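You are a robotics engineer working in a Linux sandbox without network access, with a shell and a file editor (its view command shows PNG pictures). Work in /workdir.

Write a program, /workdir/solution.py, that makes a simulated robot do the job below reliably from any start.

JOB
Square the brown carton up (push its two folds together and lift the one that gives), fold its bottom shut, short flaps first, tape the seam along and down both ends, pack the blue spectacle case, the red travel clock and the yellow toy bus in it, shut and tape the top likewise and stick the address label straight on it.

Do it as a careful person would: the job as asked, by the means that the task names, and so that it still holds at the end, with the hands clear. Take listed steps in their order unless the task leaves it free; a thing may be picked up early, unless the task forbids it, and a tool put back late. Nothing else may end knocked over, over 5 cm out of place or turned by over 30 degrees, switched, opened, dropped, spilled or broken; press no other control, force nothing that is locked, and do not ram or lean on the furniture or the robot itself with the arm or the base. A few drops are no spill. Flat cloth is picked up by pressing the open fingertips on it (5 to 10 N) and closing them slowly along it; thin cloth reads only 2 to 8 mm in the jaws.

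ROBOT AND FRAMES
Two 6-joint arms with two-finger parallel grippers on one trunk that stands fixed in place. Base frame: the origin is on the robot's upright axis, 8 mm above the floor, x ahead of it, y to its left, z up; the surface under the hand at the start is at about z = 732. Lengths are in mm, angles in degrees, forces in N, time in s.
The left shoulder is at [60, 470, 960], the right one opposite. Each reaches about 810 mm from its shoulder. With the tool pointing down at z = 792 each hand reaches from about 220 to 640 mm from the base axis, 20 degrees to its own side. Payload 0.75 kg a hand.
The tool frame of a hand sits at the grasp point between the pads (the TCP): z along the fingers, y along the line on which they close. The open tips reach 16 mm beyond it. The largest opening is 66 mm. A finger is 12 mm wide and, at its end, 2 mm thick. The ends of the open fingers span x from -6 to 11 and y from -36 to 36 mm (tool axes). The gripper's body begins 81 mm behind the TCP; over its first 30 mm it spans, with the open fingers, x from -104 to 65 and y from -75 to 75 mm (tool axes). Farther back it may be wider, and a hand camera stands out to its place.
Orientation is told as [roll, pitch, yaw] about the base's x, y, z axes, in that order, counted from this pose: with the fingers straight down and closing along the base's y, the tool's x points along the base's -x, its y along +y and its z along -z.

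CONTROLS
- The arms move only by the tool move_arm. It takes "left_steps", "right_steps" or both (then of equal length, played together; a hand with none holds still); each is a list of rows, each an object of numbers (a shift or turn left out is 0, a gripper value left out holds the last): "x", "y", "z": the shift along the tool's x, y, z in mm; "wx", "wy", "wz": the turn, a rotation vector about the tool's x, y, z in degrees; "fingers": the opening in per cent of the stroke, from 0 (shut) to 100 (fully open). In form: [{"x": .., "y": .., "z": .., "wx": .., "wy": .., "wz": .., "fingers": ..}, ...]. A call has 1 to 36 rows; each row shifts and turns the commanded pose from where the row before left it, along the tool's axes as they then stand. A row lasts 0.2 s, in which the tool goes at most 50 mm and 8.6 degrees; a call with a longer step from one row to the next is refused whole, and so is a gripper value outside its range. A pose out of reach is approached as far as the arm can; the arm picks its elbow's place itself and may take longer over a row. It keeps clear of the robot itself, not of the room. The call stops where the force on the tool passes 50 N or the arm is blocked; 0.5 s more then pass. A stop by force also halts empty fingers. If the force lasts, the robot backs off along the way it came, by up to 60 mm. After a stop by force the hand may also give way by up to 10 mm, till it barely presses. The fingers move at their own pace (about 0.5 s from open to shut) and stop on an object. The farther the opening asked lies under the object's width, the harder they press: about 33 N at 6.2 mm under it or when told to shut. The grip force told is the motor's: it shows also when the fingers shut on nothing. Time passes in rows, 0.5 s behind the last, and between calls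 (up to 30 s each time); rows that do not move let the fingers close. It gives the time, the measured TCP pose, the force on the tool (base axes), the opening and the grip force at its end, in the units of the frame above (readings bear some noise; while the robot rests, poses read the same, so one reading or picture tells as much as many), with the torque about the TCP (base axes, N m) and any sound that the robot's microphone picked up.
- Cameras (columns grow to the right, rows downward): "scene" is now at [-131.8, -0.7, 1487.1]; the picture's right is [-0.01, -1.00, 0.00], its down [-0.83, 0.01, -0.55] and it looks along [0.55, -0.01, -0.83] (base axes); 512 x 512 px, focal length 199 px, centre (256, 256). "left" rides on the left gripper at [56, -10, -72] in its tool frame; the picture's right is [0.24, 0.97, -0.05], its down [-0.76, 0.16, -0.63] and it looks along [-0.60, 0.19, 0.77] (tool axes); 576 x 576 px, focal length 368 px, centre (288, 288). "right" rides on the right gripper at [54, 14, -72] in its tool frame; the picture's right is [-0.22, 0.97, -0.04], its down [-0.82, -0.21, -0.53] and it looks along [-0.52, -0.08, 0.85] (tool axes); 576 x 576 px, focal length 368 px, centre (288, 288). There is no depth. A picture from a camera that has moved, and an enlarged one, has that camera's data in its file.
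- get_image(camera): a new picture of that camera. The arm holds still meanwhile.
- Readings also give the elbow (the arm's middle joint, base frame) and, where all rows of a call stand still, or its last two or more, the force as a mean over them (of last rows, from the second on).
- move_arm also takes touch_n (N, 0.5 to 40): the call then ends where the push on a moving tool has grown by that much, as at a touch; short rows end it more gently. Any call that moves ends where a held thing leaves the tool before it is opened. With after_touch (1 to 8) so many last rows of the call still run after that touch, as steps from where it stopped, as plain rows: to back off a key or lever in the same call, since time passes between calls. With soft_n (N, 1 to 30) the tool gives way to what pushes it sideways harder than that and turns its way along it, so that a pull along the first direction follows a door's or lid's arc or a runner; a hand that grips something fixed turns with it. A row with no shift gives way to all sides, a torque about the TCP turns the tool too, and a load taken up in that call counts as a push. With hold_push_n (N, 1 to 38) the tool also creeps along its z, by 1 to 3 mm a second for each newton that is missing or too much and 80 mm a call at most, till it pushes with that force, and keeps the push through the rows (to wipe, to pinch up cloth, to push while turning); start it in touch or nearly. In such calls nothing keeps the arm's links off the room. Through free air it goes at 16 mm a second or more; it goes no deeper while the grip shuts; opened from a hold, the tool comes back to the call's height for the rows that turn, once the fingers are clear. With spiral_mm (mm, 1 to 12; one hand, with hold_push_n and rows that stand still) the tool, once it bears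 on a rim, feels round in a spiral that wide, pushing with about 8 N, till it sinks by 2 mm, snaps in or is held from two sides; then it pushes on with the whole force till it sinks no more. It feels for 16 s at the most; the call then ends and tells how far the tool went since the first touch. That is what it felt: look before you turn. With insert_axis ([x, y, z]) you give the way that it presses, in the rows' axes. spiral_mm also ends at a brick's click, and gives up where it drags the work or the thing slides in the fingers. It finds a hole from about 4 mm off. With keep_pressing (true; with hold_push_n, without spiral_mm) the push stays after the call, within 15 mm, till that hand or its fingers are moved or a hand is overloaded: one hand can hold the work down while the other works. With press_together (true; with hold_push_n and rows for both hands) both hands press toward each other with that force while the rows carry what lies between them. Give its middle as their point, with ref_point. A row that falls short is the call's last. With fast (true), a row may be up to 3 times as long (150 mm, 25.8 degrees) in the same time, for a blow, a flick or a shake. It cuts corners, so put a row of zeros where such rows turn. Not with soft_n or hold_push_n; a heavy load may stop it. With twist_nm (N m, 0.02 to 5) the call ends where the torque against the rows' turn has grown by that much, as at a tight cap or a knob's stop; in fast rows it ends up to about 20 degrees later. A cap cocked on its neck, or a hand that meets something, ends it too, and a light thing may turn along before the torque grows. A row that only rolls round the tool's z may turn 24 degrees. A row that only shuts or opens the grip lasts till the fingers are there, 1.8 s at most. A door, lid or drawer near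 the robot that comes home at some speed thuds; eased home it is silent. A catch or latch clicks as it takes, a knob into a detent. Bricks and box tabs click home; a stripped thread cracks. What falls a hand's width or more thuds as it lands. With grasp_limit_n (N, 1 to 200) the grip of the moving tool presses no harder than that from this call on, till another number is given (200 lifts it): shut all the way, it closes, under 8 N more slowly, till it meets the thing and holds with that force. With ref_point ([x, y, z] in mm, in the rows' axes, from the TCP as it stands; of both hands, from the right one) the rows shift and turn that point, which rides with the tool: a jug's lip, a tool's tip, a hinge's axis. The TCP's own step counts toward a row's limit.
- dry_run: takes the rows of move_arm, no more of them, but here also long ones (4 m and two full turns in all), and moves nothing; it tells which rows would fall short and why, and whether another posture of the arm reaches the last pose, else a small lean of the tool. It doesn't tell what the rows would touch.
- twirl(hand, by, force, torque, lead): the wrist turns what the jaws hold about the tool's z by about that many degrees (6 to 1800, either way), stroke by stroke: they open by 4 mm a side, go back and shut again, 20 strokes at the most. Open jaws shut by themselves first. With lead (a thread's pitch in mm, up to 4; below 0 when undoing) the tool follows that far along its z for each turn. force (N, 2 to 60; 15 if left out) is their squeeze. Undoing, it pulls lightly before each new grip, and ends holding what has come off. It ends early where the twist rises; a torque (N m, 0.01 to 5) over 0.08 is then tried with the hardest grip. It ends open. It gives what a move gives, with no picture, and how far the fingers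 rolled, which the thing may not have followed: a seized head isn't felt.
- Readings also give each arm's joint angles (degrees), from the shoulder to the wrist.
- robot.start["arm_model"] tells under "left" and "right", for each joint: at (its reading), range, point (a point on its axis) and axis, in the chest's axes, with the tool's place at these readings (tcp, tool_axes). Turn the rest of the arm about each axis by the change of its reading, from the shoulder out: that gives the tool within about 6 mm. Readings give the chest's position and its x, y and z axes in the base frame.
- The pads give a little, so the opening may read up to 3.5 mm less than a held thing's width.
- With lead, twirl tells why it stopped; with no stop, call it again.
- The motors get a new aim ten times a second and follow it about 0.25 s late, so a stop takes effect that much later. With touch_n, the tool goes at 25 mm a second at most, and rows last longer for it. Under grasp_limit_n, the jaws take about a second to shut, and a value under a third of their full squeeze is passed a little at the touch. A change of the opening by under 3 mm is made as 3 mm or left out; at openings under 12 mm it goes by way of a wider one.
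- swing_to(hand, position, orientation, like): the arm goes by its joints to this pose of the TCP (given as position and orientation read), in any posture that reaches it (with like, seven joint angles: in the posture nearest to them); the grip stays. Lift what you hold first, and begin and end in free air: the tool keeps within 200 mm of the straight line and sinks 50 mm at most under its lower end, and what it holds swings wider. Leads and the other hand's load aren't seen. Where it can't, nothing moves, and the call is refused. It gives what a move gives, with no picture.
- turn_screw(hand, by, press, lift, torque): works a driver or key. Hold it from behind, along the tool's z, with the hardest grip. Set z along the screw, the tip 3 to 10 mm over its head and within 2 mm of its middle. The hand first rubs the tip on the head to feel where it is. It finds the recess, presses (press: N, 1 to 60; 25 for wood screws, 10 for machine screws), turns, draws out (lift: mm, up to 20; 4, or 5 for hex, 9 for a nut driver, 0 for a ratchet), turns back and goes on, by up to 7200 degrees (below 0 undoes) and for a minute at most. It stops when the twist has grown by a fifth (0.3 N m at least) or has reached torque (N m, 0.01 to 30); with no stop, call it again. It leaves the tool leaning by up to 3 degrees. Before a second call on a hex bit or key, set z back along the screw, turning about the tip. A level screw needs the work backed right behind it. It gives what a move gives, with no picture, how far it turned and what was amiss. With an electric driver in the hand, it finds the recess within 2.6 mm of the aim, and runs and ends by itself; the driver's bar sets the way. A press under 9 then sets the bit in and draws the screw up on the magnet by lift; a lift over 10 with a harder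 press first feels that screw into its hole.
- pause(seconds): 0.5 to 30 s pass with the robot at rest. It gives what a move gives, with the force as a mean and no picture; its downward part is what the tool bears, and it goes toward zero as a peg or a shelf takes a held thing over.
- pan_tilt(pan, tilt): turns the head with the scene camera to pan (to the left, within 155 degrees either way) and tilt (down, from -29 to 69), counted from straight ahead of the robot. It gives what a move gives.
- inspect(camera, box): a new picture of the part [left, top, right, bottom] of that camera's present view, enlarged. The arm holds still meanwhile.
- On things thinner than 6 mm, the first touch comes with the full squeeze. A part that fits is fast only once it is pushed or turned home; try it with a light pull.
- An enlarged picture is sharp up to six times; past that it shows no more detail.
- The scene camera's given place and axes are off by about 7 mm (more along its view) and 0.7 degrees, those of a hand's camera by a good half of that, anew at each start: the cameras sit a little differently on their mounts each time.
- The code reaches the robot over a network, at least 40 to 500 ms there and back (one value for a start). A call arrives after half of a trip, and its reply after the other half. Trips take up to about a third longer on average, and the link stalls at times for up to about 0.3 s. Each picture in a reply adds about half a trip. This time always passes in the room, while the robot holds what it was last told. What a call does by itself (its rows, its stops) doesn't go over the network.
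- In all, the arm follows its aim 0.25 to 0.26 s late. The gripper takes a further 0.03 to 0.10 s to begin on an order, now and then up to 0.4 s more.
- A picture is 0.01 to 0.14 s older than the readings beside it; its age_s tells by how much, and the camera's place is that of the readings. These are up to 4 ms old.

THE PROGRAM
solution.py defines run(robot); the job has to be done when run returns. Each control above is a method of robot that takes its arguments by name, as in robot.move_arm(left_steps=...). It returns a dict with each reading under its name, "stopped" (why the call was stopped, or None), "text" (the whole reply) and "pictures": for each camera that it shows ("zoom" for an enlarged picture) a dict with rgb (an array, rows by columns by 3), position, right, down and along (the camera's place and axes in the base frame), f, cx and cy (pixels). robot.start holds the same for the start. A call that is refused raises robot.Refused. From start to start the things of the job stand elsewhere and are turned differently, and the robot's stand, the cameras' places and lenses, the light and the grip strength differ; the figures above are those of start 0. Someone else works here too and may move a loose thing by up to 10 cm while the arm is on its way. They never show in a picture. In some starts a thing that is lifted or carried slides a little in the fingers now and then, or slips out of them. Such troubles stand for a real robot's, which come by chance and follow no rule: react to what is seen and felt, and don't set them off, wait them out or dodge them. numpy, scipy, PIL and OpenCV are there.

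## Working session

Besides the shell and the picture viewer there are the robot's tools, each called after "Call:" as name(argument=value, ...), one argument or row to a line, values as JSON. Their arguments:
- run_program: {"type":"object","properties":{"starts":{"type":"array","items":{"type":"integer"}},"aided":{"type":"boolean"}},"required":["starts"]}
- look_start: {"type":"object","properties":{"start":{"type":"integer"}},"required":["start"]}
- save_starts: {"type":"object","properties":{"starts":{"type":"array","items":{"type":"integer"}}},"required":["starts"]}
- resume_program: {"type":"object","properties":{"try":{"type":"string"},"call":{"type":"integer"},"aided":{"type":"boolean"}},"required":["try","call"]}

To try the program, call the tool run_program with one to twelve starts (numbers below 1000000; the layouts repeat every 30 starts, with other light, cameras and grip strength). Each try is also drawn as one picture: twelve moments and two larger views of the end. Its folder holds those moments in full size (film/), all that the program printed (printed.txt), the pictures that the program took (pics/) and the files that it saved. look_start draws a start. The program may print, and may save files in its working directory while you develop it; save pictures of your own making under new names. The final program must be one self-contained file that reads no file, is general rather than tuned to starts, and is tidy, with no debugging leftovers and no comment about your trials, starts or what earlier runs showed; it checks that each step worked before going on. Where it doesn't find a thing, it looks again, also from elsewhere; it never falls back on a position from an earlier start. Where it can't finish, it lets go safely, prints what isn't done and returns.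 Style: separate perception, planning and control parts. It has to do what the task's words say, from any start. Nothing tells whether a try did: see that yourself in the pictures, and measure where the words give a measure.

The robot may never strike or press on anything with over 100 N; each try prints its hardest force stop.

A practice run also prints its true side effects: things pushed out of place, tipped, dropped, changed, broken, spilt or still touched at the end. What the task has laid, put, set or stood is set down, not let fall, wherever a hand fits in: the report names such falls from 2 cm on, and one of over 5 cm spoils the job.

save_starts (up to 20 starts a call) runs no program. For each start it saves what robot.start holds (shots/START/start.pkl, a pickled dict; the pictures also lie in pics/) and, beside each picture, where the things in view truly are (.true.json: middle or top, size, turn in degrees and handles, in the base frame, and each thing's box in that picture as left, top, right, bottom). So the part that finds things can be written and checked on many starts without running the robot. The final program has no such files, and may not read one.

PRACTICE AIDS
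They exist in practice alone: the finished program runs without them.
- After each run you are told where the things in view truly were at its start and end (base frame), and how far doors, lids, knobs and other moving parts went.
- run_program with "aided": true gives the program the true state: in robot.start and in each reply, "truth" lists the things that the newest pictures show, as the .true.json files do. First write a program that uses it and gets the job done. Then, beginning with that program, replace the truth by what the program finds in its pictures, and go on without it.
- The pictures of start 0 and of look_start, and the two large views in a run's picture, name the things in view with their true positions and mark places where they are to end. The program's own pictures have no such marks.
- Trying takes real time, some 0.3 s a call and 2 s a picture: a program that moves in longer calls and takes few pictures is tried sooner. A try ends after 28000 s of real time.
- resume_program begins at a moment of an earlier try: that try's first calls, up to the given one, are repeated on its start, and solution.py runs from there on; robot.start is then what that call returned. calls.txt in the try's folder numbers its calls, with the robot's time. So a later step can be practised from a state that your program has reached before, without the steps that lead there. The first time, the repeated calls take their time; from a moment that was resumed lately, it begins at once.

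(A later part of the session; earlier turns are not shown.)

View /workdir/tmp/m.png

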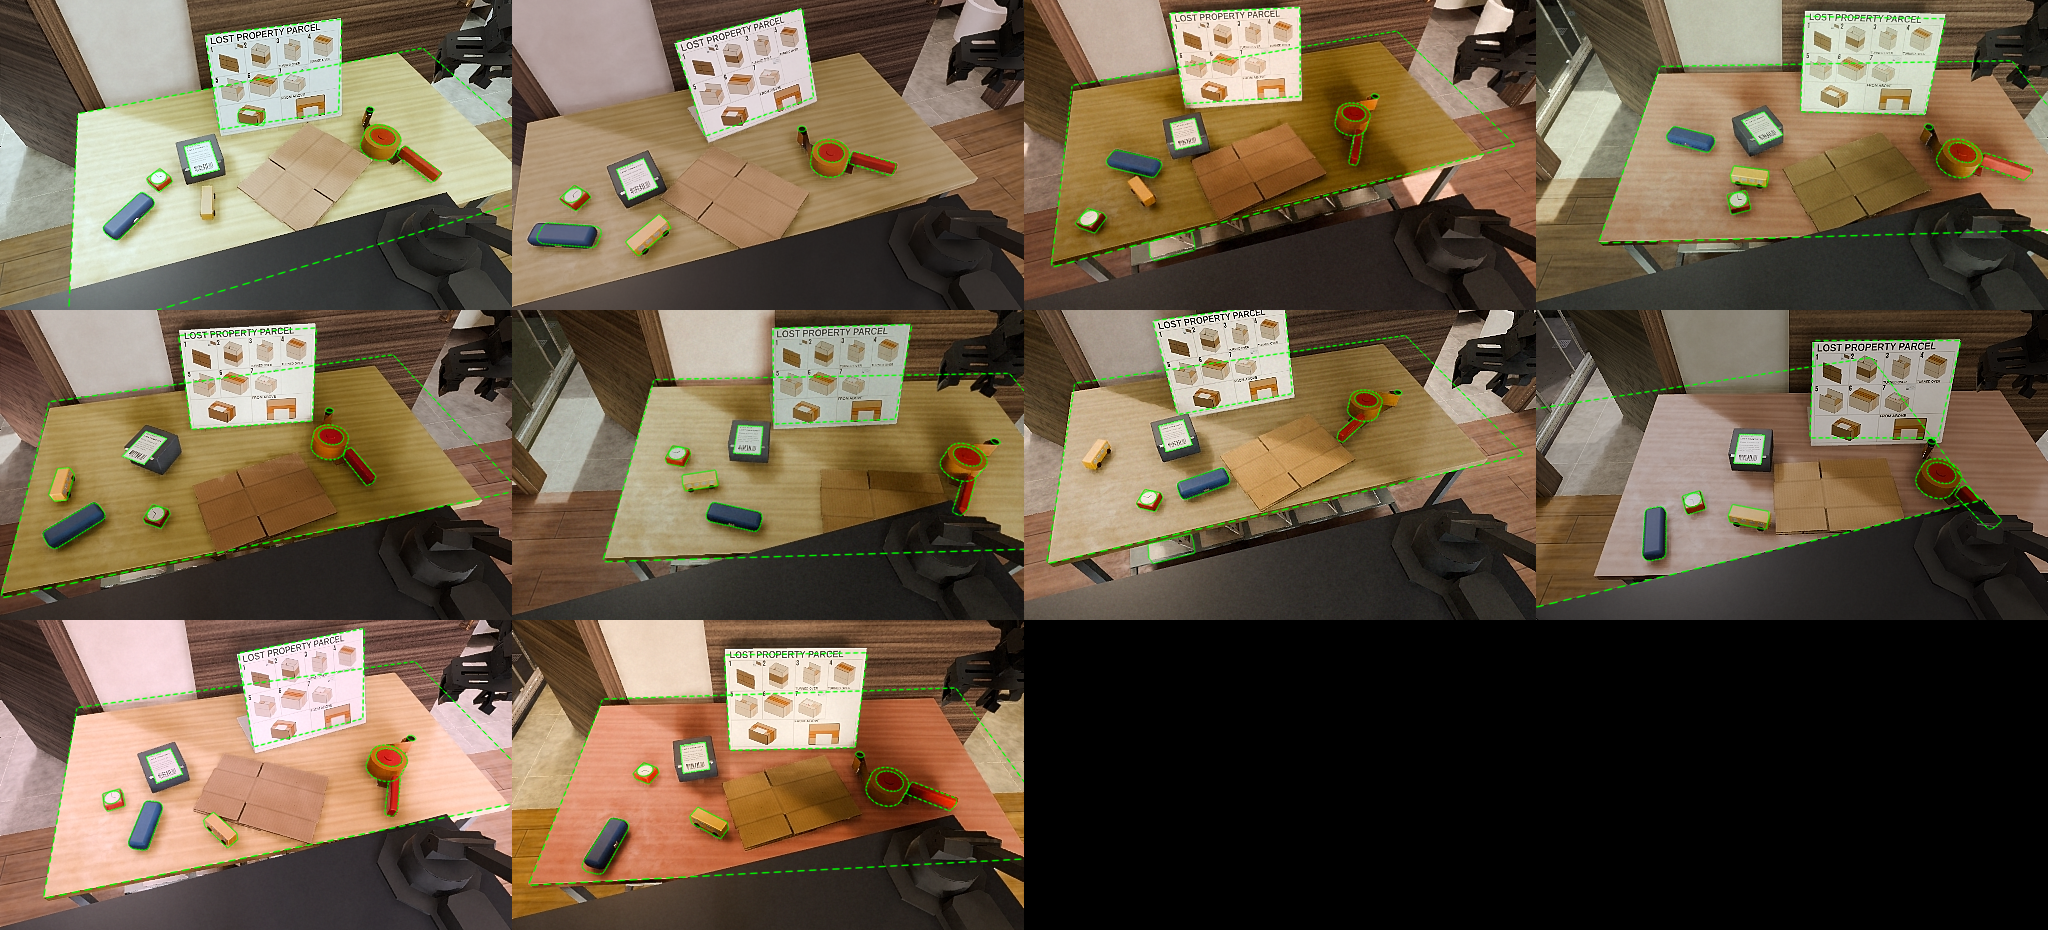

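View /workdir/tmp/maps.png

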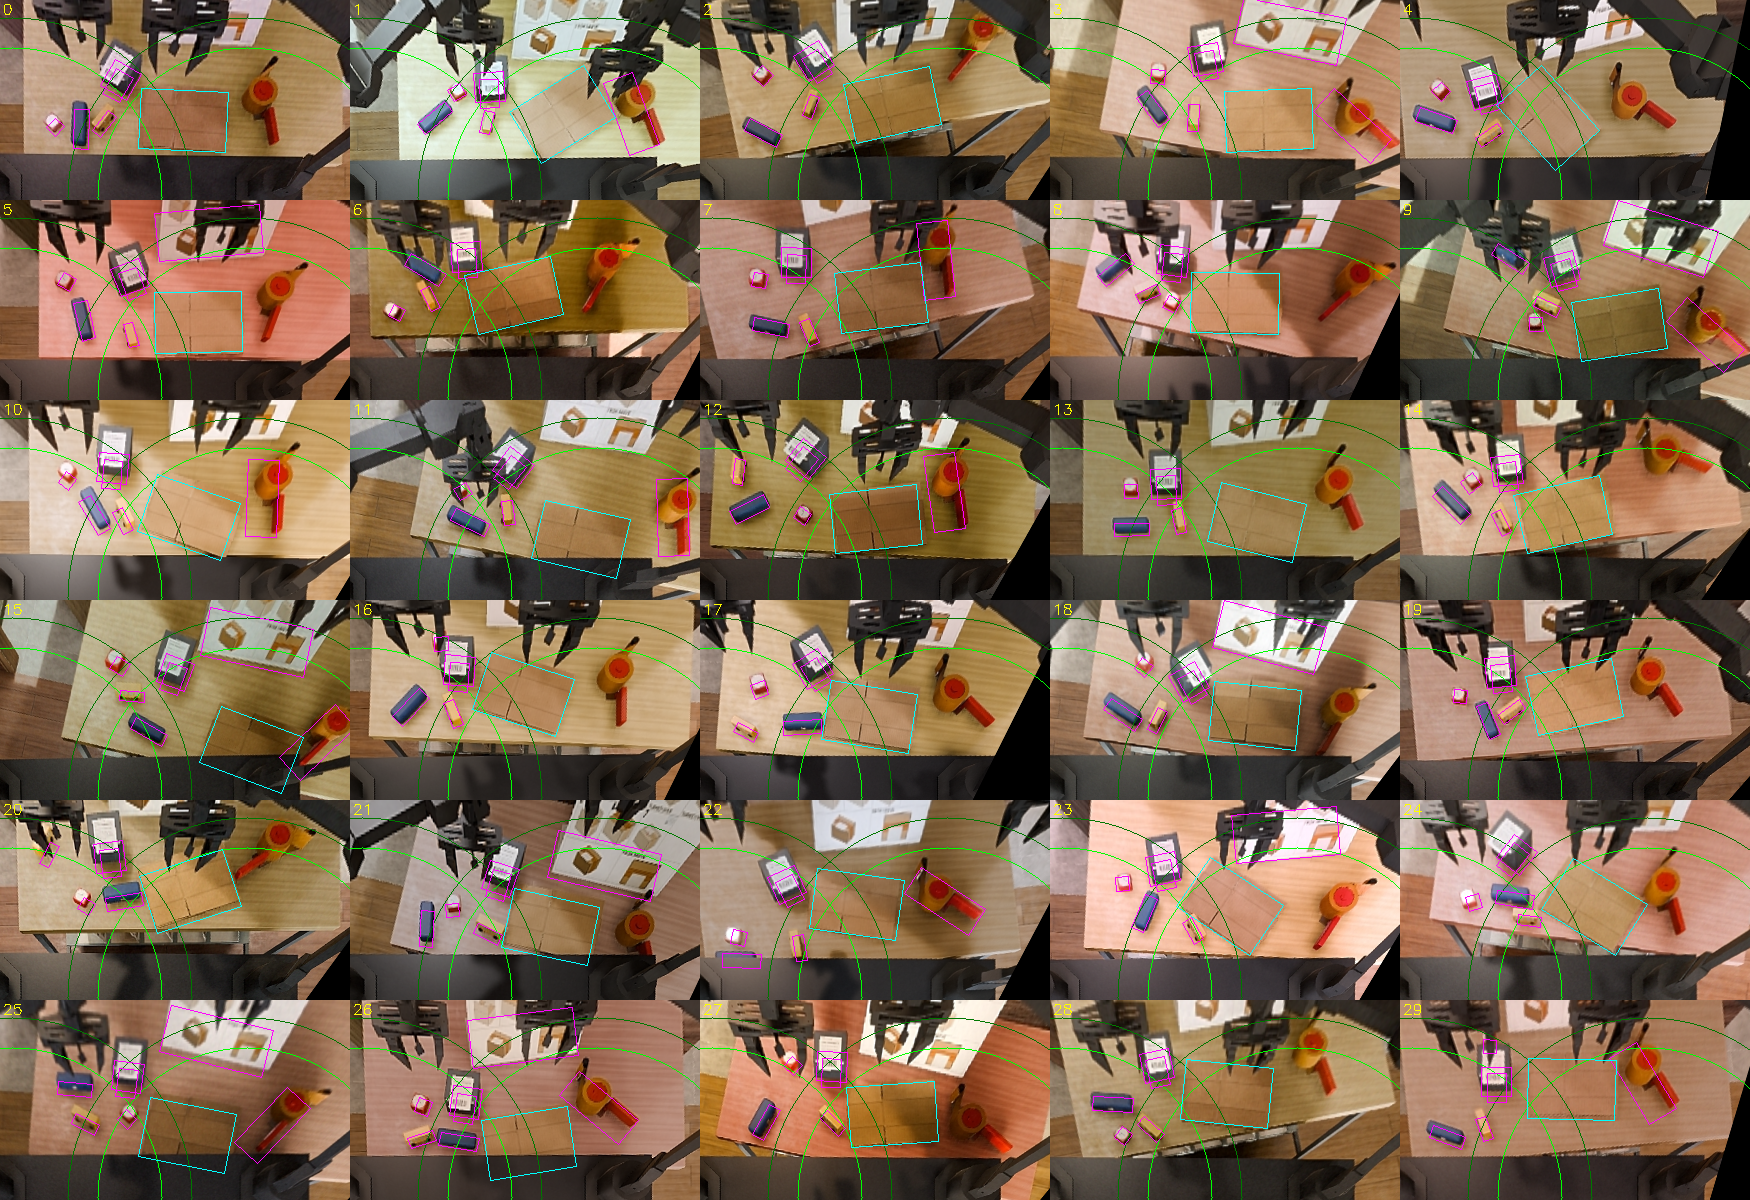

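```bash
cd /workdir && for f in e1 e5 e13 e14; do echo "## $f"; cat dev/$f.py; done | cut -c1-260
```

```text
## e1
up=np.array([0,0,1.])
def cs(a): return np.cos(np.radians(a))
def sn(a): return np.sin(np.radians(a))
def tcp(tip,R): return tip-16*R[:,2]
def run(robot):
    b=Bot(robot)
    b.snap('scene','s0')
    T=b.T; c=T['brown carton']; z0=c['foot_top_z'][0]
    ex=Rz(c['yaw'])[:,0]; ey=Rz(c['yaw'])[:,1]
    O=np.array([*c['centre'][:2],z0])-105*ex   # left fold
    def state(tag):
        b.snap('left',tag+'r'); b.zoom(O+150*ex+[0,0,50],250,tag)
        print(tag,{n[13:]:t['now'] for n,t in b.T.items() if 'now' in t and 'wall' in n},b.T['brown carton']['centre'],b.T['brown carton']['yaw'],b.T['brown carton']['tilt'],'D',f1(np.linalg.norm(b.meas('left')[0]-b.meas('right')[0])),*[(f1(b.meas(h)[0]-b.cmd[
    RL=frame(-up*cs(40)+ex*sn(40),x=-ex)
    RR=frame(-up*cs(22)-ex*sn(22),x=ex)
    L=O-15*ex; Rr=O+368*ex
    b.swing('right',tcp(Rr+120*up,RR),RR); b.swing('left',tcp(L+120*up,RL),RL); 
    b.move(left=(tcp(L+25*up,RL),RL,50),right=(tcp(Rr+25*up,RR),RR,50))
    b.settle('left',tcp(L+25*up,RL),RL,1); b.settle('right',tcp(Rr+25*up,RR),RR,1)
    b.by('left',[0,0,-40],touch_n=4); b.by('right',[0,0,-40],touch_n=4)
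    state('a1')
    b.move(left=(b.cmd['left'][0]+18*ex,),right=(b.cmd['right'][0]-28*ex,),step=4)
    C=b.cmd['right'][0]+16*RR[:,2]-345*ex   # commanded pivot
    def at(phi,D,lean):
        R=frame(-up*cs(lean)-ex*sn(lean),x=ex)
        return (tcp(C+D*(ex*cs(phi)+up*sn(phi)),R),R)
    b.move(right=[at(a,345-a/9,22-a*0.4) for a in range(3,46,3)],step=20)
    state('a2')
    D=340
    for k in range(9):
        D-=7
        r=b.move(right=at(45,D,4),step=4,hold=2); state(f'b{k}')
        if b.T['brown carton left wall']['now']>10 or r['stopped']: break
    def par(th,lean):
        v=np.array([210+140*cs(th),140*sn(th)]); return at(np.degrees(np.arctan2(v[1],v[0]))+1,np.linalg.norm(v),lean)
    if not r['stopped']:
        for k,A in enumerate([[(70,10)],[(90,22)],[(105,22)],[(90,22),(70,22),(50,22)]]):
            b.move(right=[par(*a) for a in A],step=10,hold=2); state(f'c{k}')
## e5
def run(robot):
    b=Bot(robot)
    b.snap('scene','s0'); b.snap('left','l0')
    c=b.T['brown carton']; z0=731; ex=Rz(c['yaw'])[:,0]; ey=Rz(c['yaw'])[:,1]
    C=np.array([*c['centre'][:2],z0+73.5])
    def state(tag,z=True):
        b.snap('left',tag+'l'); b.snap('right',tag+'r')
        if z: b.zoom([400,-160,z0+150],200,tag)
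        print(tag,b.r['clock'],cart(b),f1(b.force('left')),f1(b.force('right')))
    RL=frame([0.45,-0.89,-1],x=[0,0,-1]); b.swing('left',[330,150,1080],RL)
    hinge=C+71.7*up-50*ey
    a=25; d=ey*cs(a)-up*sn(a)
    R=frame(d,x=ex)
    tip=hinge-d*25
    b.swing('right',tcp(tip-70*d+60*up,R),R); b.go('right',tcp(tip-60*d-25*up,R),R,60); b.settle('right',tcp(tip-60*d-25*up,R),R)
    b.go('right',tcp(tip-8*up,R)+b.cmd['right'][0]-b.meas('right')[0],step=15)
    b.go('right',b.cmd['right'][0]+8*up,g=0,hold=3)
    b.by('right',90*up)
    yaw=-55; E=Rz(yaw); W=np.array([405,-150,z0]); R2=frame(-up,x=E[:,0])
    t2=W+71.7*E[:,1]+196*up
    b.go('right',tcp(t2+40*up,R2),R2); b.settle('right',tcp(t2+20*up,R2),R2)
    b.by('right',-42*up,step=10,hold=1)
    b.grip('right',50); b.by('right',80*up); state('a5')
    C=(np.array(b.T['brown carton']['centre'])+b.T['brown carton back wall']['centre'])/2; C[2]=z0+168
    ex,ey=Rz(b.T['brown carton']['yaw'])[:,:2].T
    RL=frame(-up+0.6*ex+0.1*ey,x=-ey); RR=frame(-up-0.2*ex+0.2*ey,x=-ey)
    def at(s,th,r,off=0):
        R=RL if s<0 else RR
        return (tcp(C+s*ex*(105-r*sn(th)+(6+off)*cs(th))+up*(r*cs(th)+(4+off)*sn(th)),R),R,0)
    A=at(-1,0,55,25); B=at(1,0,55,25)
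    b.swing('right',B[0]+50*up,RR); b.swing('left',A[0]+50*up,RL); b.move(left=A,right=B)
    b.settle('left',*A[:2]); b.settle('right',*B[:2]); state('b0')
    o={h:b.cmd[h][0]-b.meas(h)[0] for h in SIDE}
    def arc(L):
        b.move(left=[(at(-1,*a)[0]+o['left'],) for a in L],right=[(at(1,*a)[0]+o['right'],) for a in L],step=8,hold=2)
    arc([(0,55),(20,55)]); state('b1')
    arc([(35,55),(50,55)]); state('b2')
    arc([(65,55),(80,55),(95,55)]); state('b3')
    arc([(80,55),(65,55),(40,55,10),(20,55,10)]); state('b4')
    robot.pause(seconds=10); state('b5',0)
## e13
def run(robot):
    b=Bot(robot); z0=731
    b.snap('scene','s0'); b.snap('left','l0'); b.snap('right','r0')
    def state(tag,z=True):
        b.snap('left',tag+'l'); b.snap('right',tag+'r')
        if z: b.zoom([400,-160,z0+170],200,tag)
        print(tag,[b.T[f'brown carton {n} bottom flap']['now'] for n in ('left','right','back','front')],b.T['brown carton back wall']['now'],np.round((b.T['brown carton']['centre']-C)@E+[0,72,47]),*[b.T['brown carton'][k] for k in ('yaw','tilt')],*[np.round(b
    C=(np.array(b.T['brown carton']['centre'])+b.T['brown carton back wall']['centre'])/2; C[2]=z0+168
    E=Rz(b.T['brown carton']['yaw']); ex,ey=E[:,:2].T
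    RR={'left':frame(-up+0.3*ex,x=-ey),'right':frame(-up,x=-ey)}
    def at(h,depth,w,gap=4):
        R=RR[h]; s=-SIDE[h]; yy=R[:,1]*np.sign(R[:,1]@ex)*-s
        inner=C+s*ex*(108.5+gap-w*abs(yy@ex))-up*depth+10*ey
        return (inner-yy*w/2-16*R[:,2],R,w)
    b.move(**{h:(b.cmd[h][0]+up*30,) for h in SIDE})
    b.move(**{h:at(h,-55,66,8) for h in SIDE})
    def path(L,**k):
        o={h:((b.cmd[h][0]-b.meas(h)[0])*[1,1,0]+oz[h]*up,b.cmd[h][1]@b.meas(h)[1].T) for h in SIDE}
        b.move(**{h:[(at(h,*a)[0]+o[h][0],o[h][1]@at(h,*a)[1],at(h,*a)[2]) for a in L] for h in SIDE},step=6,turn=5,hold=2,**k)
    oz={h:(b.cmd[h][0]-b.meas(h)[0])[2] for h in SIDE}
    path([(-42,66,8)])
    oz={h:(b.cmd[h][0]-b.meas(h)[0])[2] for h in SIDE}
    state('a0',0)
    path([(27,66,8)]); state('a1')
    path([(27,58,6),(27,50,4),(27,40,2),(27,30,0)]); state('a2',0)
    path([(27,20,0)]); state('a3',0)
    path([(27,13,0)]); state('a4',0)
    path([(27,0,-4)]); state('a5')
    path([(27,30,5),(27,60,8),(-45,60,8)]); state('a6')
## e14
def run(robot):
    b=Bot(robot); z0=731
    b.snap('scene','s0'); b.snap('left','l0'); b.snap('right','r0')
    def state(tag,z=True):
        b.snap('left',tag+'l'); b.snap('right',tag+'r')
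        if z: b.zoom([400,-160,z0+170],200,tag)
        print(tag,[b.T.get(f'brown carton {n} bottom flap',{}).get('now') for n in ('left','right','back','front')],b.T['brown carton back wall']['now'],np.round((b.T['brown carton']['centre']-C)@E+[0,72,50]),*[b.T['brown carton'][k] for k in ('yaw','tilt')],*
    C0=np.array([394,-182,z0+171.]); C=np.array([375,-100,z0+171.]); E=Rz(-50); ex,ey=E[:,:2].T
    b.move(**{h:(b.cmd[h][0]+up*15,) for h in SIDE})
    b.move(**{h:(C+Rz(13)@(b.cmd[h][0]-C0),Rz(13)@b.cmd[h][1]) for h in SIDE},step=12)
    b.move(**{h:(b.cmd[h][0]-up*13,) for h in SIDE},step=5); state('m0',0)
    b.move(**{h:[(b.cmd[h][0]+SIDE[h]*15*ex,None,50),(None,),(b.cmd[h][0]+SIDE[h]*15*ex+70*up,)] for h in SIDE},step=10); state('m1',0)
    C[:2]=((np.array(b.T['brown carton']['centre'])+b.T['brown carton back wall']['centre'])/2)[:2] if b.r['clock'] else C[:2]; E=Rz(b.T['brown carton']['yaw'] if b.r['clock'] else -50); ex,ey=E[:,:2].T; print(C,ex)
    RR={'left':frame(-up+0.9*ex-0.3*ey,x=-up),'right':frame(-up-0.5*ex+0.15*ey,x=-up)}
    RR={h:frame(R[:,2],y=ey*np.sign(R[:,1]@ey)) for h,R in RR.items()}
    def at(h,th,r=48,off=0,dz=0):
        R=RR[h]; s=SIDE[h]
        return (tcp(C-s*8*ex+s*ey*(70-r*sn(th)+(8+off)*cs(th))+up*(dz+r*cs(th)+(7+off)*sn(th)),R),R,0)
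    b.move(**{h:(b.cmd[h][0]+up*50-SIDE[h]*ex*60,) for h in SIDE})
    for h in SIDE: b.swing(h,*at(h,0,48,25,60)[:2])
    b.move(**{h:at(h,0,48,25) for h in SIDE})
    o={h:(b.cmd[h][0]-b.meas(h)[0],b.cmd[h][1]@b.meas(h)[1].T) for h in SIDE}
    def path(L,**k):
        b.move(**{h:[(at(h,*a)[0]+o[h][0],o[h][1]@at(h,*a)[1],0) for a in L] for h in SIDE},step=8,turn=5,hold=2,**k)
    path([(0,),(15,),(30,),(45,)]); state('a0',0)
    path([(60,),(75,),(90,),(100,)]); state('a1')
    path([(70,),(50,),(30,48,10),(20,48,10,40)]); state('a2')
    g=b.T['red tape gun'] if 'red tape gun' in b.T else None
    print(g)
    b.swing('right',[400,-520,1000],frame(-up,x=[-1,0,0])); b.snap('right','g0'); b.snap('scene','s1')
    print(b.T.get('red tape gun'))
    RL=frame(-up+0.8*ex,x=-up); L=C-45*ex
    b.go('left',tcp(L+75*up,RL),RL,66); b.go('left',tcp(L+60*up,RL),RL,66); b.settle('left',tcp(L+60*up,RL),RL)
    b.by('left',-58*up,step=8,hold=2); state('b0')
```

```bash
cd /workdir && for f in e16 e17 e22; do echo "## $f"; cat dev/$f.py; done | cut -c1-260; cat dev/fake.py
```

```text
## e16
def run(robot):
    b=Bot(robot); z0=731
    C=np.array([304,-108,z0+171.]); E=Rz(-38); ex,ey=E[:,:2].T
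    def state(tag,z=True):
        b.snap('left',tag+'l')
        if z: b.zoom([340,-130,z0+170],220,tag)
        print(tag,[b.T.get(f'brown carton {n} bottom flap',{}).get('now') for n in ('back','front')],np.round((b.T['brown carton']['centre']-C)@E+[0,72,50]),b.T['brown carton']['yaw'],*[np.round(b.force(h)@E) for h in SIDE],[(n,t.get('centre'),t.get('size')) f
    b.snap('scene','s0')
    for k in range(2):
        b.by('left',-25*up-6*ex,step=8,hold=3); state(f'b{k}',0); b.st('left')
    G=Rz(-40); gx,gy=G[:,0],G[:,1]
    H=np.array([554,-499,760])+45*gx
    R=frame(-up,x=-gx)
    b.go('right',H+100*up,R,48); b.go('right',H+60*up,R,48); b.settle('right',H+60*up,R)
    b.by('right',-68*up,step=15); b.grip('right',0); b.st('right','grip')
    b.by('right',330*up-80*gx,step=25); b.st('right','lift'); b.snap('right','r2'); b.snap('scene','s2')
    g=b.T.get('red tape gun'); print(g); mp,mR=b.meas('right')
    if g: print((g['centre']-mp)@mR,(g['handles'][0]-mp)@mR)
    M=Ry(-46)@G.T@R; roller=np.array([188,-31,2.])
    def pose(P,pitch):
        Gn=E@Ry(-pitch)@np.column_stack([[0,0,-1],[1,0,0],[0,-1,0]])
        return (C+E@np.array(P,float)-Gn@roller,Gn@M)
    b.swing('right',*pose([180,0,0],0)); b.move(right=pose([160,0,-45],0)); b.settle('right',*pose([160,0,-45],0)); state('c0'); b.snap('right','r3')
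    g=b.T.get('red tape gun'); print(g); mp,mR=b.meas('right')
    if g: print((g['centre']-mp)@mR,(g['handles'][0]-mp)@mR,(g['centre']-C)@E,(g['handles'][0]-C)@E)
    b.st('right')
## e17
def run(robot):
    b=Bot(robot); z0=731
    C=np.array([301,-111,z0+171.]); E=Rz(-37); ex,ey=E[:,:2].T
    def gun():
        b.snap('right','rr'); g=b.T.get('red tape gun'); mp,mR=b.meas('right')
        if not g or not b.r['clock']: return mp+[0,0,-190],mR@(Ry(-40)@DOWN).T
        a=np.array(g['centre'])-g['handles'][0]
        G=Rot.align_vectors([unit(a),mR[:,1]],[unit([93.5,19.5,0]),[0,1,0]],weights=[100,1])[0].as_matrix()
        return np.array(g['centre'])+G@[139.5,-50.5,2],G
    def state(tag,z=True):
        b.snap('left',tag+'l'); P,G=gun()
        if z: b.zoom([370,-160,z0+170],140,tag)
        print(tag,[b.T.get(f'brown carton {n} bottom flap',{}).get('now') for n in ('back','front')],np.round((b.T['brown carton']['centre']-C)@E+[0,72,50]),'roller',np.round((P-C)@E),np.round(G[:,0]@E,2),*[np.round(b.force(h)@E) for h in SIDE],[(n,t.get('cent
    def to(P,pitch=0,fresh=True):
        nonlocal ref
        if fresh:
            Q,G=gun(); p,R=b.cmd['right']; ref=(G.T@(p-Q),G.T@R)
        Gn=E@Ry(-pitch)@np.column_stack([[0,0,-1],[1,0,0],[0,-1,0]])
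        b.move(right=(C+E@np.array(P,float)+Gn@ref[0],Gn@ref[1]),step=6,hold=2)
    ref=None
    b.snap('scene','s0')
    to([150,0,-50]); to([140,0,-50]); state('a0',0)
    to([120,0,-50]); state('a1',0)
    to([100,0,-50],0,False); state('a2')
    to([100,0,-25],0,False); state('a3',0)
    to([100,0,0],0,False); state('a4')
    to([100,0,12],0,False);to([85,0,12],0,False); state('a5',0)
    to([70,0,0],0,False); state('a6',0)
    to([40,0,0],0,False); state('a7')
## e22
def run(robot):
    b=Bot(robot); b.snap('scene','s0')
    L=b.T['address label']; c=np.array(L['centre']); d=Rz(L['yaw'])[:,1]; z0=b.T['label feeder']['foot_top_z'][0]
    def state(tag,z=True):
        b.snap('left',tag+'l'); b.snap('right',tag+'r'); mp,mR=b.meas('left'); t=b.T['address label']
        if z: b.zoom(mp+40*mR[:,2],110,tag)
        print(tag,t['centre'],t['size'],t['yaw'],t['tilt'],t['foot_top_z'],np.round((t['centre']-mp)@mR),np.round(b.force('left')),b.r['left_gripper_width'],b.r['left_gripper_force'])
    R=frame(d*cs(25)-up*sn(25),y=up)
    if R[1,0]>0: R=R@Rz(180)
    tip=c-d*(57-17)
    RR=frame(c+[0,0,30]-np.array([430,-200,930]),x=-up); b.swing('right',[450,-60,900],RR)
    P=tcp(tip-45*d,R)
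    b.swing('left',P+60*up,R); b.go('left',P,R,30); b.settle('left',P,R); state('a0',0)
    b.by('left',45*d,step=10); b.settle('left',tcp(tip,R),R,1); state('a1')
    b.grip('left',0); state('a2')
    b.by('left',-25*d+10*up,step=5); state('a3',0)
    b.by('left',-40*d+20*up,step=8); state('a4')
    b.by('left',-50*d+60*up,step=10); state('a5')
    K=b.T['brown carton']; E=Rz(K['yaw']); ex=E[:,0]; Q=np.array(K['centre'])-40*ex; Q[2]=z0+12
    R2=Rz(K['yaw']-L['yaw']-90)@R
    b.swing('right',[430,-330,860],frame([0,1,-0.3],x=-up))
    b.swing('left',tcp(Q+90*up,R2),R2); b.settle('left',tcp(Q+90*up,R2),R2); state('b0')
    b.by('left',-55*up,step=8); state('b1')
    b.by('left',-45*up,step=8); state('b2')
    b.grip('left',12); state('b3',0)
    b.by('left',-40*ex+5*up,step=5); state('b4')
    b.by('left',-40*ex+60*up,step=10); state('b5')
"""Offline reach check of solution.py"""
import sys, runpy, os
sys.path.insert(0,'/workdir/dev')
from base import *
class Fake:
    class Refused(Exception): pass
    def __init__(s,st):
        s.start=pickle.load(open(f'/workdir/shots/{st}/start.pkl','rb')); s.n=0
        s.qq={h:six(s.start[h+'_joint angles']) for h in SIDE}; s.p={h:fk(h,s.qq[h]) for h in SIDE}
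    def rep(s,cam=None):
        s.n+=1; r=dict(s.start); r['pictures']={cam:s.start['pictures']['scene']} if cam else {}
        for h in SIDE:
            r[h+'_position']=list(s.p[h][0]); r[h+'_orientation']=list(rpy_from_R(s.p[h][1])); r[h+'_joint angles']=seven(s.qq[h])
        return r
    def put(s,h,p,R,near,jump):
        q=ik(h,p,R,near); s.p[h]=(np.array(p),R)
        if q is None: print('!! unreachable',s.n,h,f1(p),[np.round(x).tolist() for x in ik_all(h,p,R)],file=sys.stderr)
        else:
            if jump and np.abs(q-s.qq[h]).max()>35: print('!! jump',s.n,h,np.round(s.qq[h]),np.round(q),file=sys.stderr)
            s.qq[h]=q
    def swing_to(s,hand,position,orientation,like=None):
        s.put(hand,position,R_from_rpy(orientation),six(like) if like else s.qq[hand],False); return s.rep()
    def move_arm(s,**k):
        for h in SIDE:
            for r in k.get(h+'_steps',[]):
                p,R=s.p[h]; s.put(h,p+R@[r.get(a,0) for a in 'xyz'],R@from_rotvec([r.get('w'+a,0) for a in 'xyz']),s.qq[h],True)
        return s.rep()
    def get_image(s,camera): return s.rep(camera)
    def inspect(s,camera,box): return s.rep('zoom')
    def pause(s,seconds): return s.rep()
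    def pan_tilt(s,**k): return s.rep()
os.makedirs('/workdir/tmp/fake',exist_ok=True); os.chdir('/workdir/tmp/fake')
runpy.run_path('/workdir/solution.py')['run'](Fake(int(sys.argv[1])))
```

```bash
cd /workdir && cat > /tmp/a.py <<'E'
import sys; sys.path.insert(0,'/workdir/dev')
from lib import *
ims=[]
for s in (23,6):
    T=layout(s); c=T['brown carton']; z=c['foot_top_z'][0]; e=errors47(s)
    p=load_pic(glob.glob(f'runs/047_start{s}/p008*.png')[0],e)
    F=upright(*c['centre'][:2],z+7,c['yaw'])
    g=grid(np.arange(150,-150,-.5),np.arange(-130,270,.5),(0,))[:,[1,0,2]]
    ims.append(sample(p.rgb,p.project(F.at(g))).reshape(600,800,3).astype(np.uint8))
montage(ims,2)
for s,pts in ((6,[(48,89),(361,40),(459,156),(27,262)]),(20,[(59,77),(354,46),(464,144),(24,251)]),(23,[(77,95),(386,51),(484,183),(44,276)])):
    T=layout(s); z=T['brown carton']['foot_top_z'][0]
    p=load_pic(glob.glob(f'runs/047_start{s}/p006*.png')[0],errors47(s)); w=p.on_level(np.array(pts)+(0,90),z); print(f0(w[:,:2]),f0(np.linalg.norm(w-np.roll(w,1,0),axis=1)))
E
python3 /tmp/a.py
```

```text
[[1025, 439], [1030, -868], [328, -844], [315, 423]] [710, 1307, 703, 1267]
[[1016, 406], [945, -766], [351, -862], [306, 426]] [709, 1175, 602, 1289]
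[[968, 357], [912, -881], [226, -806], [273, 397]] [696, 1239, 690, 1205]
```

View /workdir/tmp/m.png

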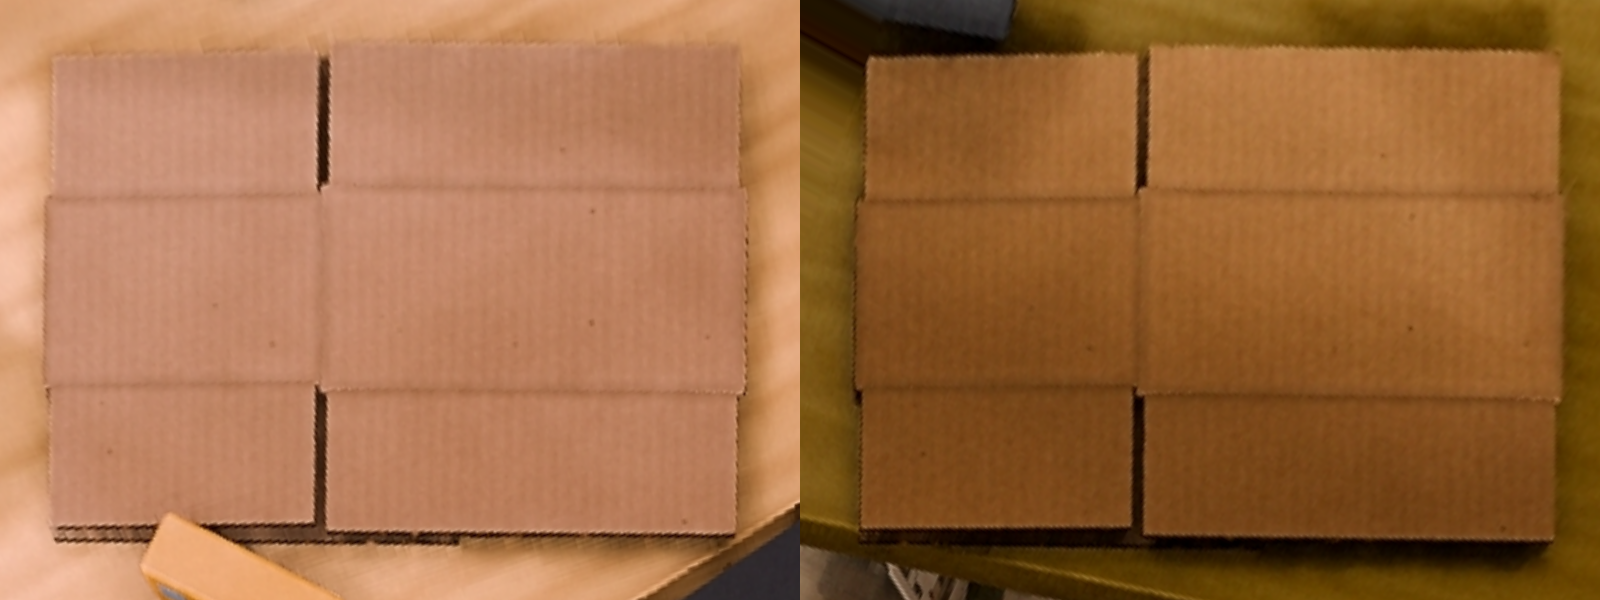

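```bash
cd /workdir
cat > /tmp/a.py <<'E'
import sys; sys.path.insert(0,'/workdir/dev')
from lib import *
from t_survey import draw
ims=[]
for s in (1,4,6,9,12,15,20,21,23,27):
    T=layout(s); c=T['yellow toy bus']; z=c['foot_top_z'][0]; e=errors47(s)
    p=load_pic(glob.glob(f'runs/047_start{s}/p007*.png')[0],e)
    ims.append(crop(p,c['centre'],75,240)); print(s,c['size'],c['yaw'],sample(p.rgb,p.project(vec(*c['centre'][:2],z+40))),sample(p.rgb,p.project(vec(*c['centre'][:2],z)+(-20,85,0))))
montage(ims,5)
E
python3 /tmp/a.py
```

```text
1 [93.0, 39.0, 37.0] -12.0 [210.87 200.87 162.4 ] [212.34 217.34 187.52]
4 [108.0, 45.0, 43.0] 124.0 [213.84 168.95 119.58] [172.3  147.95 116.3 ]
6 [95.0, 40.0, 38.0] -152.0 [219.   155.88  80.86] [149.24 119.55  72.87]
9 [102.0, 43.0, 41.0] -115.0 [203.78 180.09  95.07] [164.66 126.09  95.38]
12 [101.0, 42.0, 40.0] -8.0 [222.47 168.31 104.16] [173.22 149.44  93.44]
15 [98.0, 41.0, 39.0] 85.0 [183.86 158.49  96.94] [169.22 153.91 117.64]
20 [96.0, 40.0, 38.0] -26.0 [241.8  200.38 153.29] [193.36 169.72 134.32]
21 [108.0, 45.0, 43.0] -117.0 [190.84 159.81 112.37] [168.84 149.84 142.62]
23 [97.0, 41.0, 39.0] 30.0 [238.78 170.95 118.89] [243.69 188.69 157.69]
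27 [101.0, 42.0, 40.0] -134.0 [218.89 157.1   54.64] [204.56 119.47  84.25]
```

View /workdir/tmp/m.png

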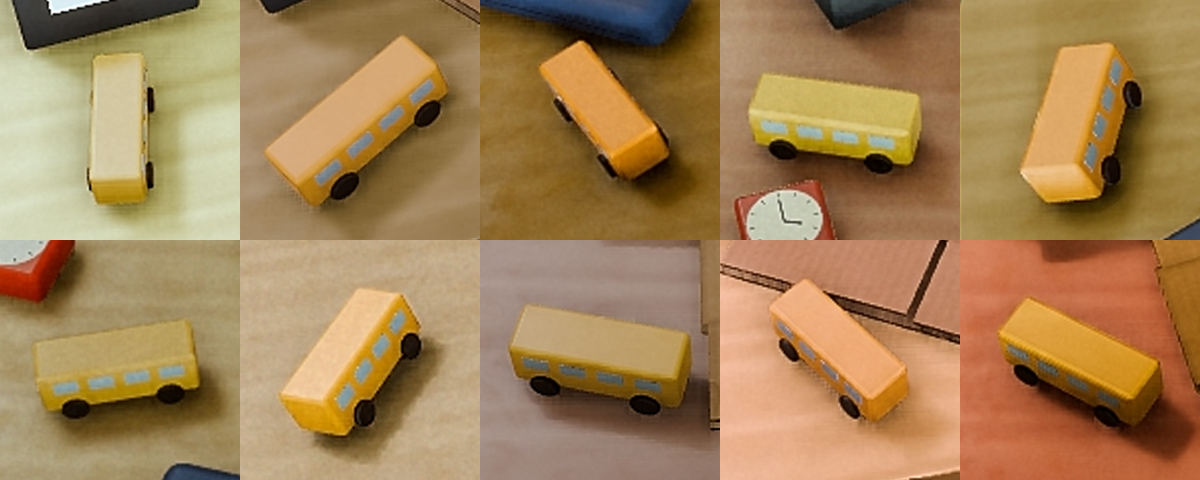

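```bash
cd /workdir && python3 - <<'E'
s=open('src/e_things.py').read()
s=s.replace("""BUS = Kind('toy bus', [rounded_block((-50, -19.5, 5), (50, 19.5, 40), 4)], {}, np.arange(-90, 90, 10), 0.25,
           varies=True)""","""BUS = Kind('toy bus', [drum(x, 9, 9, 17, 21) @ rot_x(90).T for x in (-30, 30)]
           + [rounded_block((-50, -18.5, 6), (50, 18.5, 40), 4)],
           {'dark': grid((-33, -27, 27, 33), (-20,), (9,)), 'warm': grid((-35, 0, 35), (-9, 9), (40,))},
           np.arange(-180, 180, 10), 0.8, varies=True)""")
s=s.replace("grid((-375, 375), (-700, 700), (0,))], {}, np.arange(-24, 25, 1), 0.15)","grid((-350, 350), (-625, 625), (0,))], {}, np.arange(-24, 25, 1), 0.08)")
open('src/e_things.py','w').write(s)
s=open('src/d_match.py').read()
s=s.replace("""        self.pale =""","""        self.warm = np.clip(warm / 0.2, 0, 1) * (1 - self.dark)
        self.pale =""").replace("red, blue, pale and dark","red, blue, warm, pale and dark")
open('src/d_match.py','w').write(s)
E
cat > src/f_carton.py <<'E'
# ======================================================================================
# Perception: the carton
# ======================================================================================

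LENGTH, WIDTH, DEPTH, FLAP, BOARD = 210.0, 140.0, 101.0, 70.0, 3.5
FRONT, RIGHT, BACK, LEFT = range(4)
FLAT = 2.0      # the angle at the folds of a flat carton


class Carton(namedtuple('Carton', 'base lying corner flaps under')):
    """The carton's place and shape.

    `base` is on the table with x along the long walls, from left to right: under the left fold while
    the carton lies, else under its middle. `corner` is the angle between the front and the left wall.
    `flaps` tells how far inward each flap at the free end is bent, `under` the same for the other end."""

    @classmethod
    def flat(cls, base):
        return cls(base, True, FLAT, np.zeros(4), 0.0)

    @property
    def across(self):
        return vec(cos(self.corner), sin(self.corner), 0)

    @property
    def tube(self):
        """The frame in the middle of the walls: y toward the back wall, z toward the free end."""
        if self.lying:
            fold = self.base @ Pose(BOARD * UP, rot_x(90))
            return Pose(fold.at(LENGTH / 2 * EX + WIDTH / 2 * self.across), fold.R)
        return self.base.shifted((DEPTH / 2 + (BOARD if self.under else FLAP)) * UP)

    @property
    def rim(self):
        """The frame between the hinges of the long flaps at the free end."""
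        return self.tube @ upright(0, 0, DEPTH / 2, 0)

    def panels(self):
        """For each wall: itself, its free flap and its other flap."""
        panels, tube = [], self.tube
        for k, angle in enumerate(self.flaps):
            is_long = k in (FRONT, BACK)
            half = vec(LENGTH / 2, 0, DEPTH / 2) if is_long else vec(WIDTH / 2, 0, DEPTH / 2 - BOARD)
            wall = upright(*(-WIDTH / 2 * self.across), 0) if is_long else upright(LENGTH / 2, 0, 0, self.corner)
            wall = tube @ upright(0, 0, 0, 180 * (k in (BACK, LEFT))) @ wall
            side = half[0] - (2.5 if is_long else 3.5)
            panels += [Box(wall, -half - BOARD * EY, half),
                       Box(wall @ Pose(half * UP, rot_x(-angle)), vec(-side, -BOARD, 0), vec(side, 0, FLAP)),
                       Box(wall @ Pose(-half * UP, rot_x(self.under)), vec(-side, -BOARD, -FLAP), vec(side, 0, 0))]
        return panels

    def solids(self):
        return [panel.corners() for panel in self.panels()]

    @property
    def box(self):
        corners = self.base.local(np.vstack(self.solids()))
        return Box(self.base, corners.min(0), corners.max(0))

    @property
    def middle(self):
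        return self.tube.p

    def lines(self, picture, spacing=14):
        """The edges of the board that the camera can see."""
        sides, top, bottom = [(0, 1), (2, 3), (4, 5), (6, 7)], [(1, 5), (3, 7)], [(0, 4), (2, 6)]
        panels = self.panels()
        pairs = itertools.cycle((sides[:3] + top + bottom, sides + top, sides + bottom))
        ends = np.vstack([panel.corners()[np.array(pair)] for panel, pair in zip(panels, pairs)])
        lines = Lines.between(ends[:, 0], ends[:, 1], spacing)
        return lines.where(~Blocks(panels).hide(picture.camera.p, lines.points))

    def changed(self, values):
        """The carton shifted in x and y, turned, sheared and with its flaps bent by so much."""
        base = Pose(self.base.p + (*values[:2], 0), rot_z(values[2]) @ self.base.R)
        return self._replace(base=base, corner=self.corner + values[3], flaps=self.flaps + values[4:])


def match_carton(edges, guess, reach, turn, shear, bend):
    """The carton that best matches a picture, within so much of a guess."""
    def judge(values, level):
        return edges.total(guess.changed(values).lines(edges.picture), level)

    shifts, found = area(np.zeros(3), reach, reach, 7), []
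    for yaw, corner in grid(steps(turn, 4), steps(shear, 5)):
        lines = guess.changed(vec(0, 0, yaw, corner, 0, 0, 0, 0)).lines(edges.picture, 28)
        scores = edges.total(lines, 0, shifts)
        found += [(scores[k], *shifts[k, :2], yaw, corner) for k in np.argsort(-scores)[:3]]
    fits = []
    for start in distinct(found, 11, 3):
        values = vec(*start, 0, 0, 0, 0)
        for move in np.eye(8)[4:]:
            values = max(values + np.outer(steps(bend, 5), move), key=lambda trial: judge(trial, 0))
        fits.append(climb(judge, values, (4, 4, 2, 3 * (shear > 0), *[4 * (bend > 0)] * 4)))
    return guess.changed(max(fits, key=lambda fit: fit[1])[0])


E
python3 - <<'E'
s=open('/workdir/src/a_geom.py').read()
s=s.replace('''def standing_box(''','''class Blocks:
    """Several boxes, to be tested against many points at once."""

    def __init__(self, boxes):
        self.axes = np.array([box.pose.R for box in boxes])
        self.middles = np.array([box.pose.at((box.low + box.high) / 2) for box in boxes])[:, None]
        self.halves = np.array([(box.high - box.low) / 2 for box in boxes])[:, None]

    def gaps(self, points):
        """For each box, how far the nearest point is from it; negative if one is inside."""
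        beyond = np.abs((points - self.middles) @ self.axes) - self.halves
        return (np.sqrt((np.maximum(beyond, 0) ** 2).sum(2)) + np.minimum(beyond.max(2), 0)).min(1)

    def hide(self, eye, points):
        """Which points lie behind a box, seen from an eye."""
        origin, rays = (eye - self.middles) @ self.axes, (points - eye) @ self.axes + 1e-9
        inset = np.sign(rays) * (self.halves - 0.3)
        enter, leave = ((-inset - origin) / rays).max(2), ((inset - origin) / rays).min(2)
        return (enter < np.minimum(leave, 1)).any(0)


def standing_box(''')
open('/workdir/src/a_geom.py','w').write(s)
s=open('/workdir/src/d_match.py').read()
s=s.replace('''class Colours:''','''def distinct(found, apart, count):
    """The best few of some (score, *values) that differ from each other."""
    chosen = []
    for _, *values in sorted(found, reverse=True):
        if len(chosen) < count and all(np.abs(np.subtract(values, other)).max() > apart for other in chosen):
            chosen.append(values)
    return chosen


class Colours:''')
open('/workdir/src/d_match.py','w').write(s)
s=open('/workdir/src/e_things.py').read()
a=s.index("        chosen = []"); b=s.index("    def find(self")
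s=s[:a]+"        return distinct(found, 15, count)\n\n"+s[b:]
open('/workdir/src/e_things.py','w').write(s)
E
cat > dev/t_survey.py <<'E'
import sys,time; sys.path.insert(0,'/workdir/dev')
from lib import *
ims=[]
for s in (1,4,6,9,12,15,20,21,23,27):
    T=layout(s); z=T['brown carton']['foot_top_z'][0]; e=errors47(s); t=time.time()
    P=[load_pic(f,e) for f in sorted(glob.glob(f'runs/047_start{s}/p00[6-9]*.png'))]
    for p in P: p.hidden|=p.cover([Box(ROBOT_PLATE.pose, vec(-60, *ROBOT_PLATE.low[1:]), ROBOT_PLATE.high).corners()],2+4*p.scale(vec(450,-200,z)))
    F=Finder(P[0],vec(450,-200,z)); o={}; im=P[0].rgb.copy()
    o['parcel leaflet']=F.find(LEAFLET,area((660,-320,z),160,300,8)); F.ignore(o['parcel leaflet'].solids())
    o['table']=F.find(TABLE,area((580,-220,z),130,200,8))
    o['red tape gun']=Finder(P[3],vec(440,-600,z)).find(GUN,area((450,-600,z),220,230,6))
    t1=time.time(); E=Edges(P[2],vec(410,-260,z)); E.ignore(P[2].cover(o['parcel leaflet'].solids()+o['red tape gun'].solids(),3))
    c=match_carton(E,Carton.flat(upright(380,-100,z,-90)),230,56,0,0); t1=time.time()-t1; draw(im,P[0],c.lines(P[0]))
    F=Finder(P[1],vec(450,110,z)); F.ignore(c.solids()+o['parcel leaflet'].solids())
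    for n,k in (('address label',LABEL),('blue spectacle case',CASE),('red travel clock',CLOCK),('yellow toy bus',BUS)):
        o[n]=th=F.find(k,area((440,110,z),230,320,5))
        if th: F.ignore(th.solids() if k is not LABEL else [th.pose.at(box_corners((-35,-60,0),(85,60,75)))])
    print(s,'%.1fs %.1f'%(time.time()-t,t1),'carton',f0(c.base.at((105,0,2))-T['brown carton']['centre'])[:2],'%.1f'%(c.base.yaw-T['brown carton']['yaw']),'%.2f %.0f'%E.quality(c.lines(P[2])),end=' | ')
    for n,th in o.items():
        if th is None: print(n,'NONE',end=' | '); continue
        draw(im,P[0],th.lines(P[0]))
        if n in T and ('bus' in n or 'label' in n): print(n.split()[-1][:4],'%.2f'%th.score,*f0((th.middle-T[n]['centre'])[:2]),'%.0f'%wrap(th.pose.yaw-T[n]['yaw'],90),*(['s',*f0(th.size-T[n]['size'])] if th.kind.varies else []),end=' | ')
        elif n=='table': print(n.split()[-1][:4],'%.2f'%th.score,end=' | ')
    print(); ims.append(im[110:400])
montage(ims,4)
E
cat >> dev/lib.py <<'E'
def draw(im,p,lines,col=(0,255,0),k=1):
    for a,b in zip(p.project(lines.points-lines.along*.3),p.project(lines.points+lines.along*.3)): cv2.line(im,tuple(np.round(((a+.5)*k-.5)*8).astype(int)),tuple(np.round(((b+.5)*k-.5)*8).astype(int)),col,1,cv2.LINE_AA,3)
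E
python3 dev/t_survey.py
```

```text
1 3.9s 1.3 carton [-4, 0] 0.8 0.34 3354 | tabl 0.14 | labe 1.15 -6 3 1 | bus 1.09 -8 0 1 s -3 -3 2 | 
4 3.5s 1.2 carton [-2, 0] -0.0 0.33 2937 | tabl 0.17 | labe 1.24 -2 -1 0 | bus 1.22 -2 -1 0 s -2 -3 -4 | 
6 3.7s 1.3 carton [3, -3] -1.0 0.45 3664 | tabl 0.40 | labe 1.18 4 -4 0 | bus 1.23 4 -2 -1 s -3 -4 2 | 
9 3.6s 1.2 carton [3, 1] 0.5 0.38 3400 | tabl 0.27 | labe 1.23 1 4 0 | bus 1.22 -2 3 0 s -1 -3 -2 | 
12 3.6s 1.2 carton [-3, -2] 0.5 0.38 3905 | tabl 0.32 | labe 1.27 -2 -1 0 | bus 1.19 -2 -2 -0 s -1 -2 -2 | 
15 3.7s 1.2 carton [325, 197] -0.2 0.17 2828 | tabl 0.22 | address label NONE | bus 1.14 -7 2 0 s 0 -2 -1 | 
20 3.7s 1.1 carton [2, 2] 0.5 0.38 3466 | tabl 0.40 | labe 1.15 -1 4 1 | bus 1.17 -3 2 0 s -2 -3 0 | 
21 3.7s 1.2 carton [0, -1] -0.2 0.37 3453 | tabl 0.19 | labe 1.22 3 -1 0 | bus 1.20 1 -1 0 s 0 -3 -3 | 
23 3.6s 1.2 carton [5, 1] -0.2 0.33 3454 | tabl 0.31 | labe 1.29 5 0 0 | bus 1.08 5 1 -0 s -2 -3 0 | 
27 3.6s 1.2 carton [-2, -1] 0.1 0.43 3786 | tabl 0.22 | labe 1.24 -2 0 0 | bus 1.22 -3 1 0 s -1 -2 -1 | 
```

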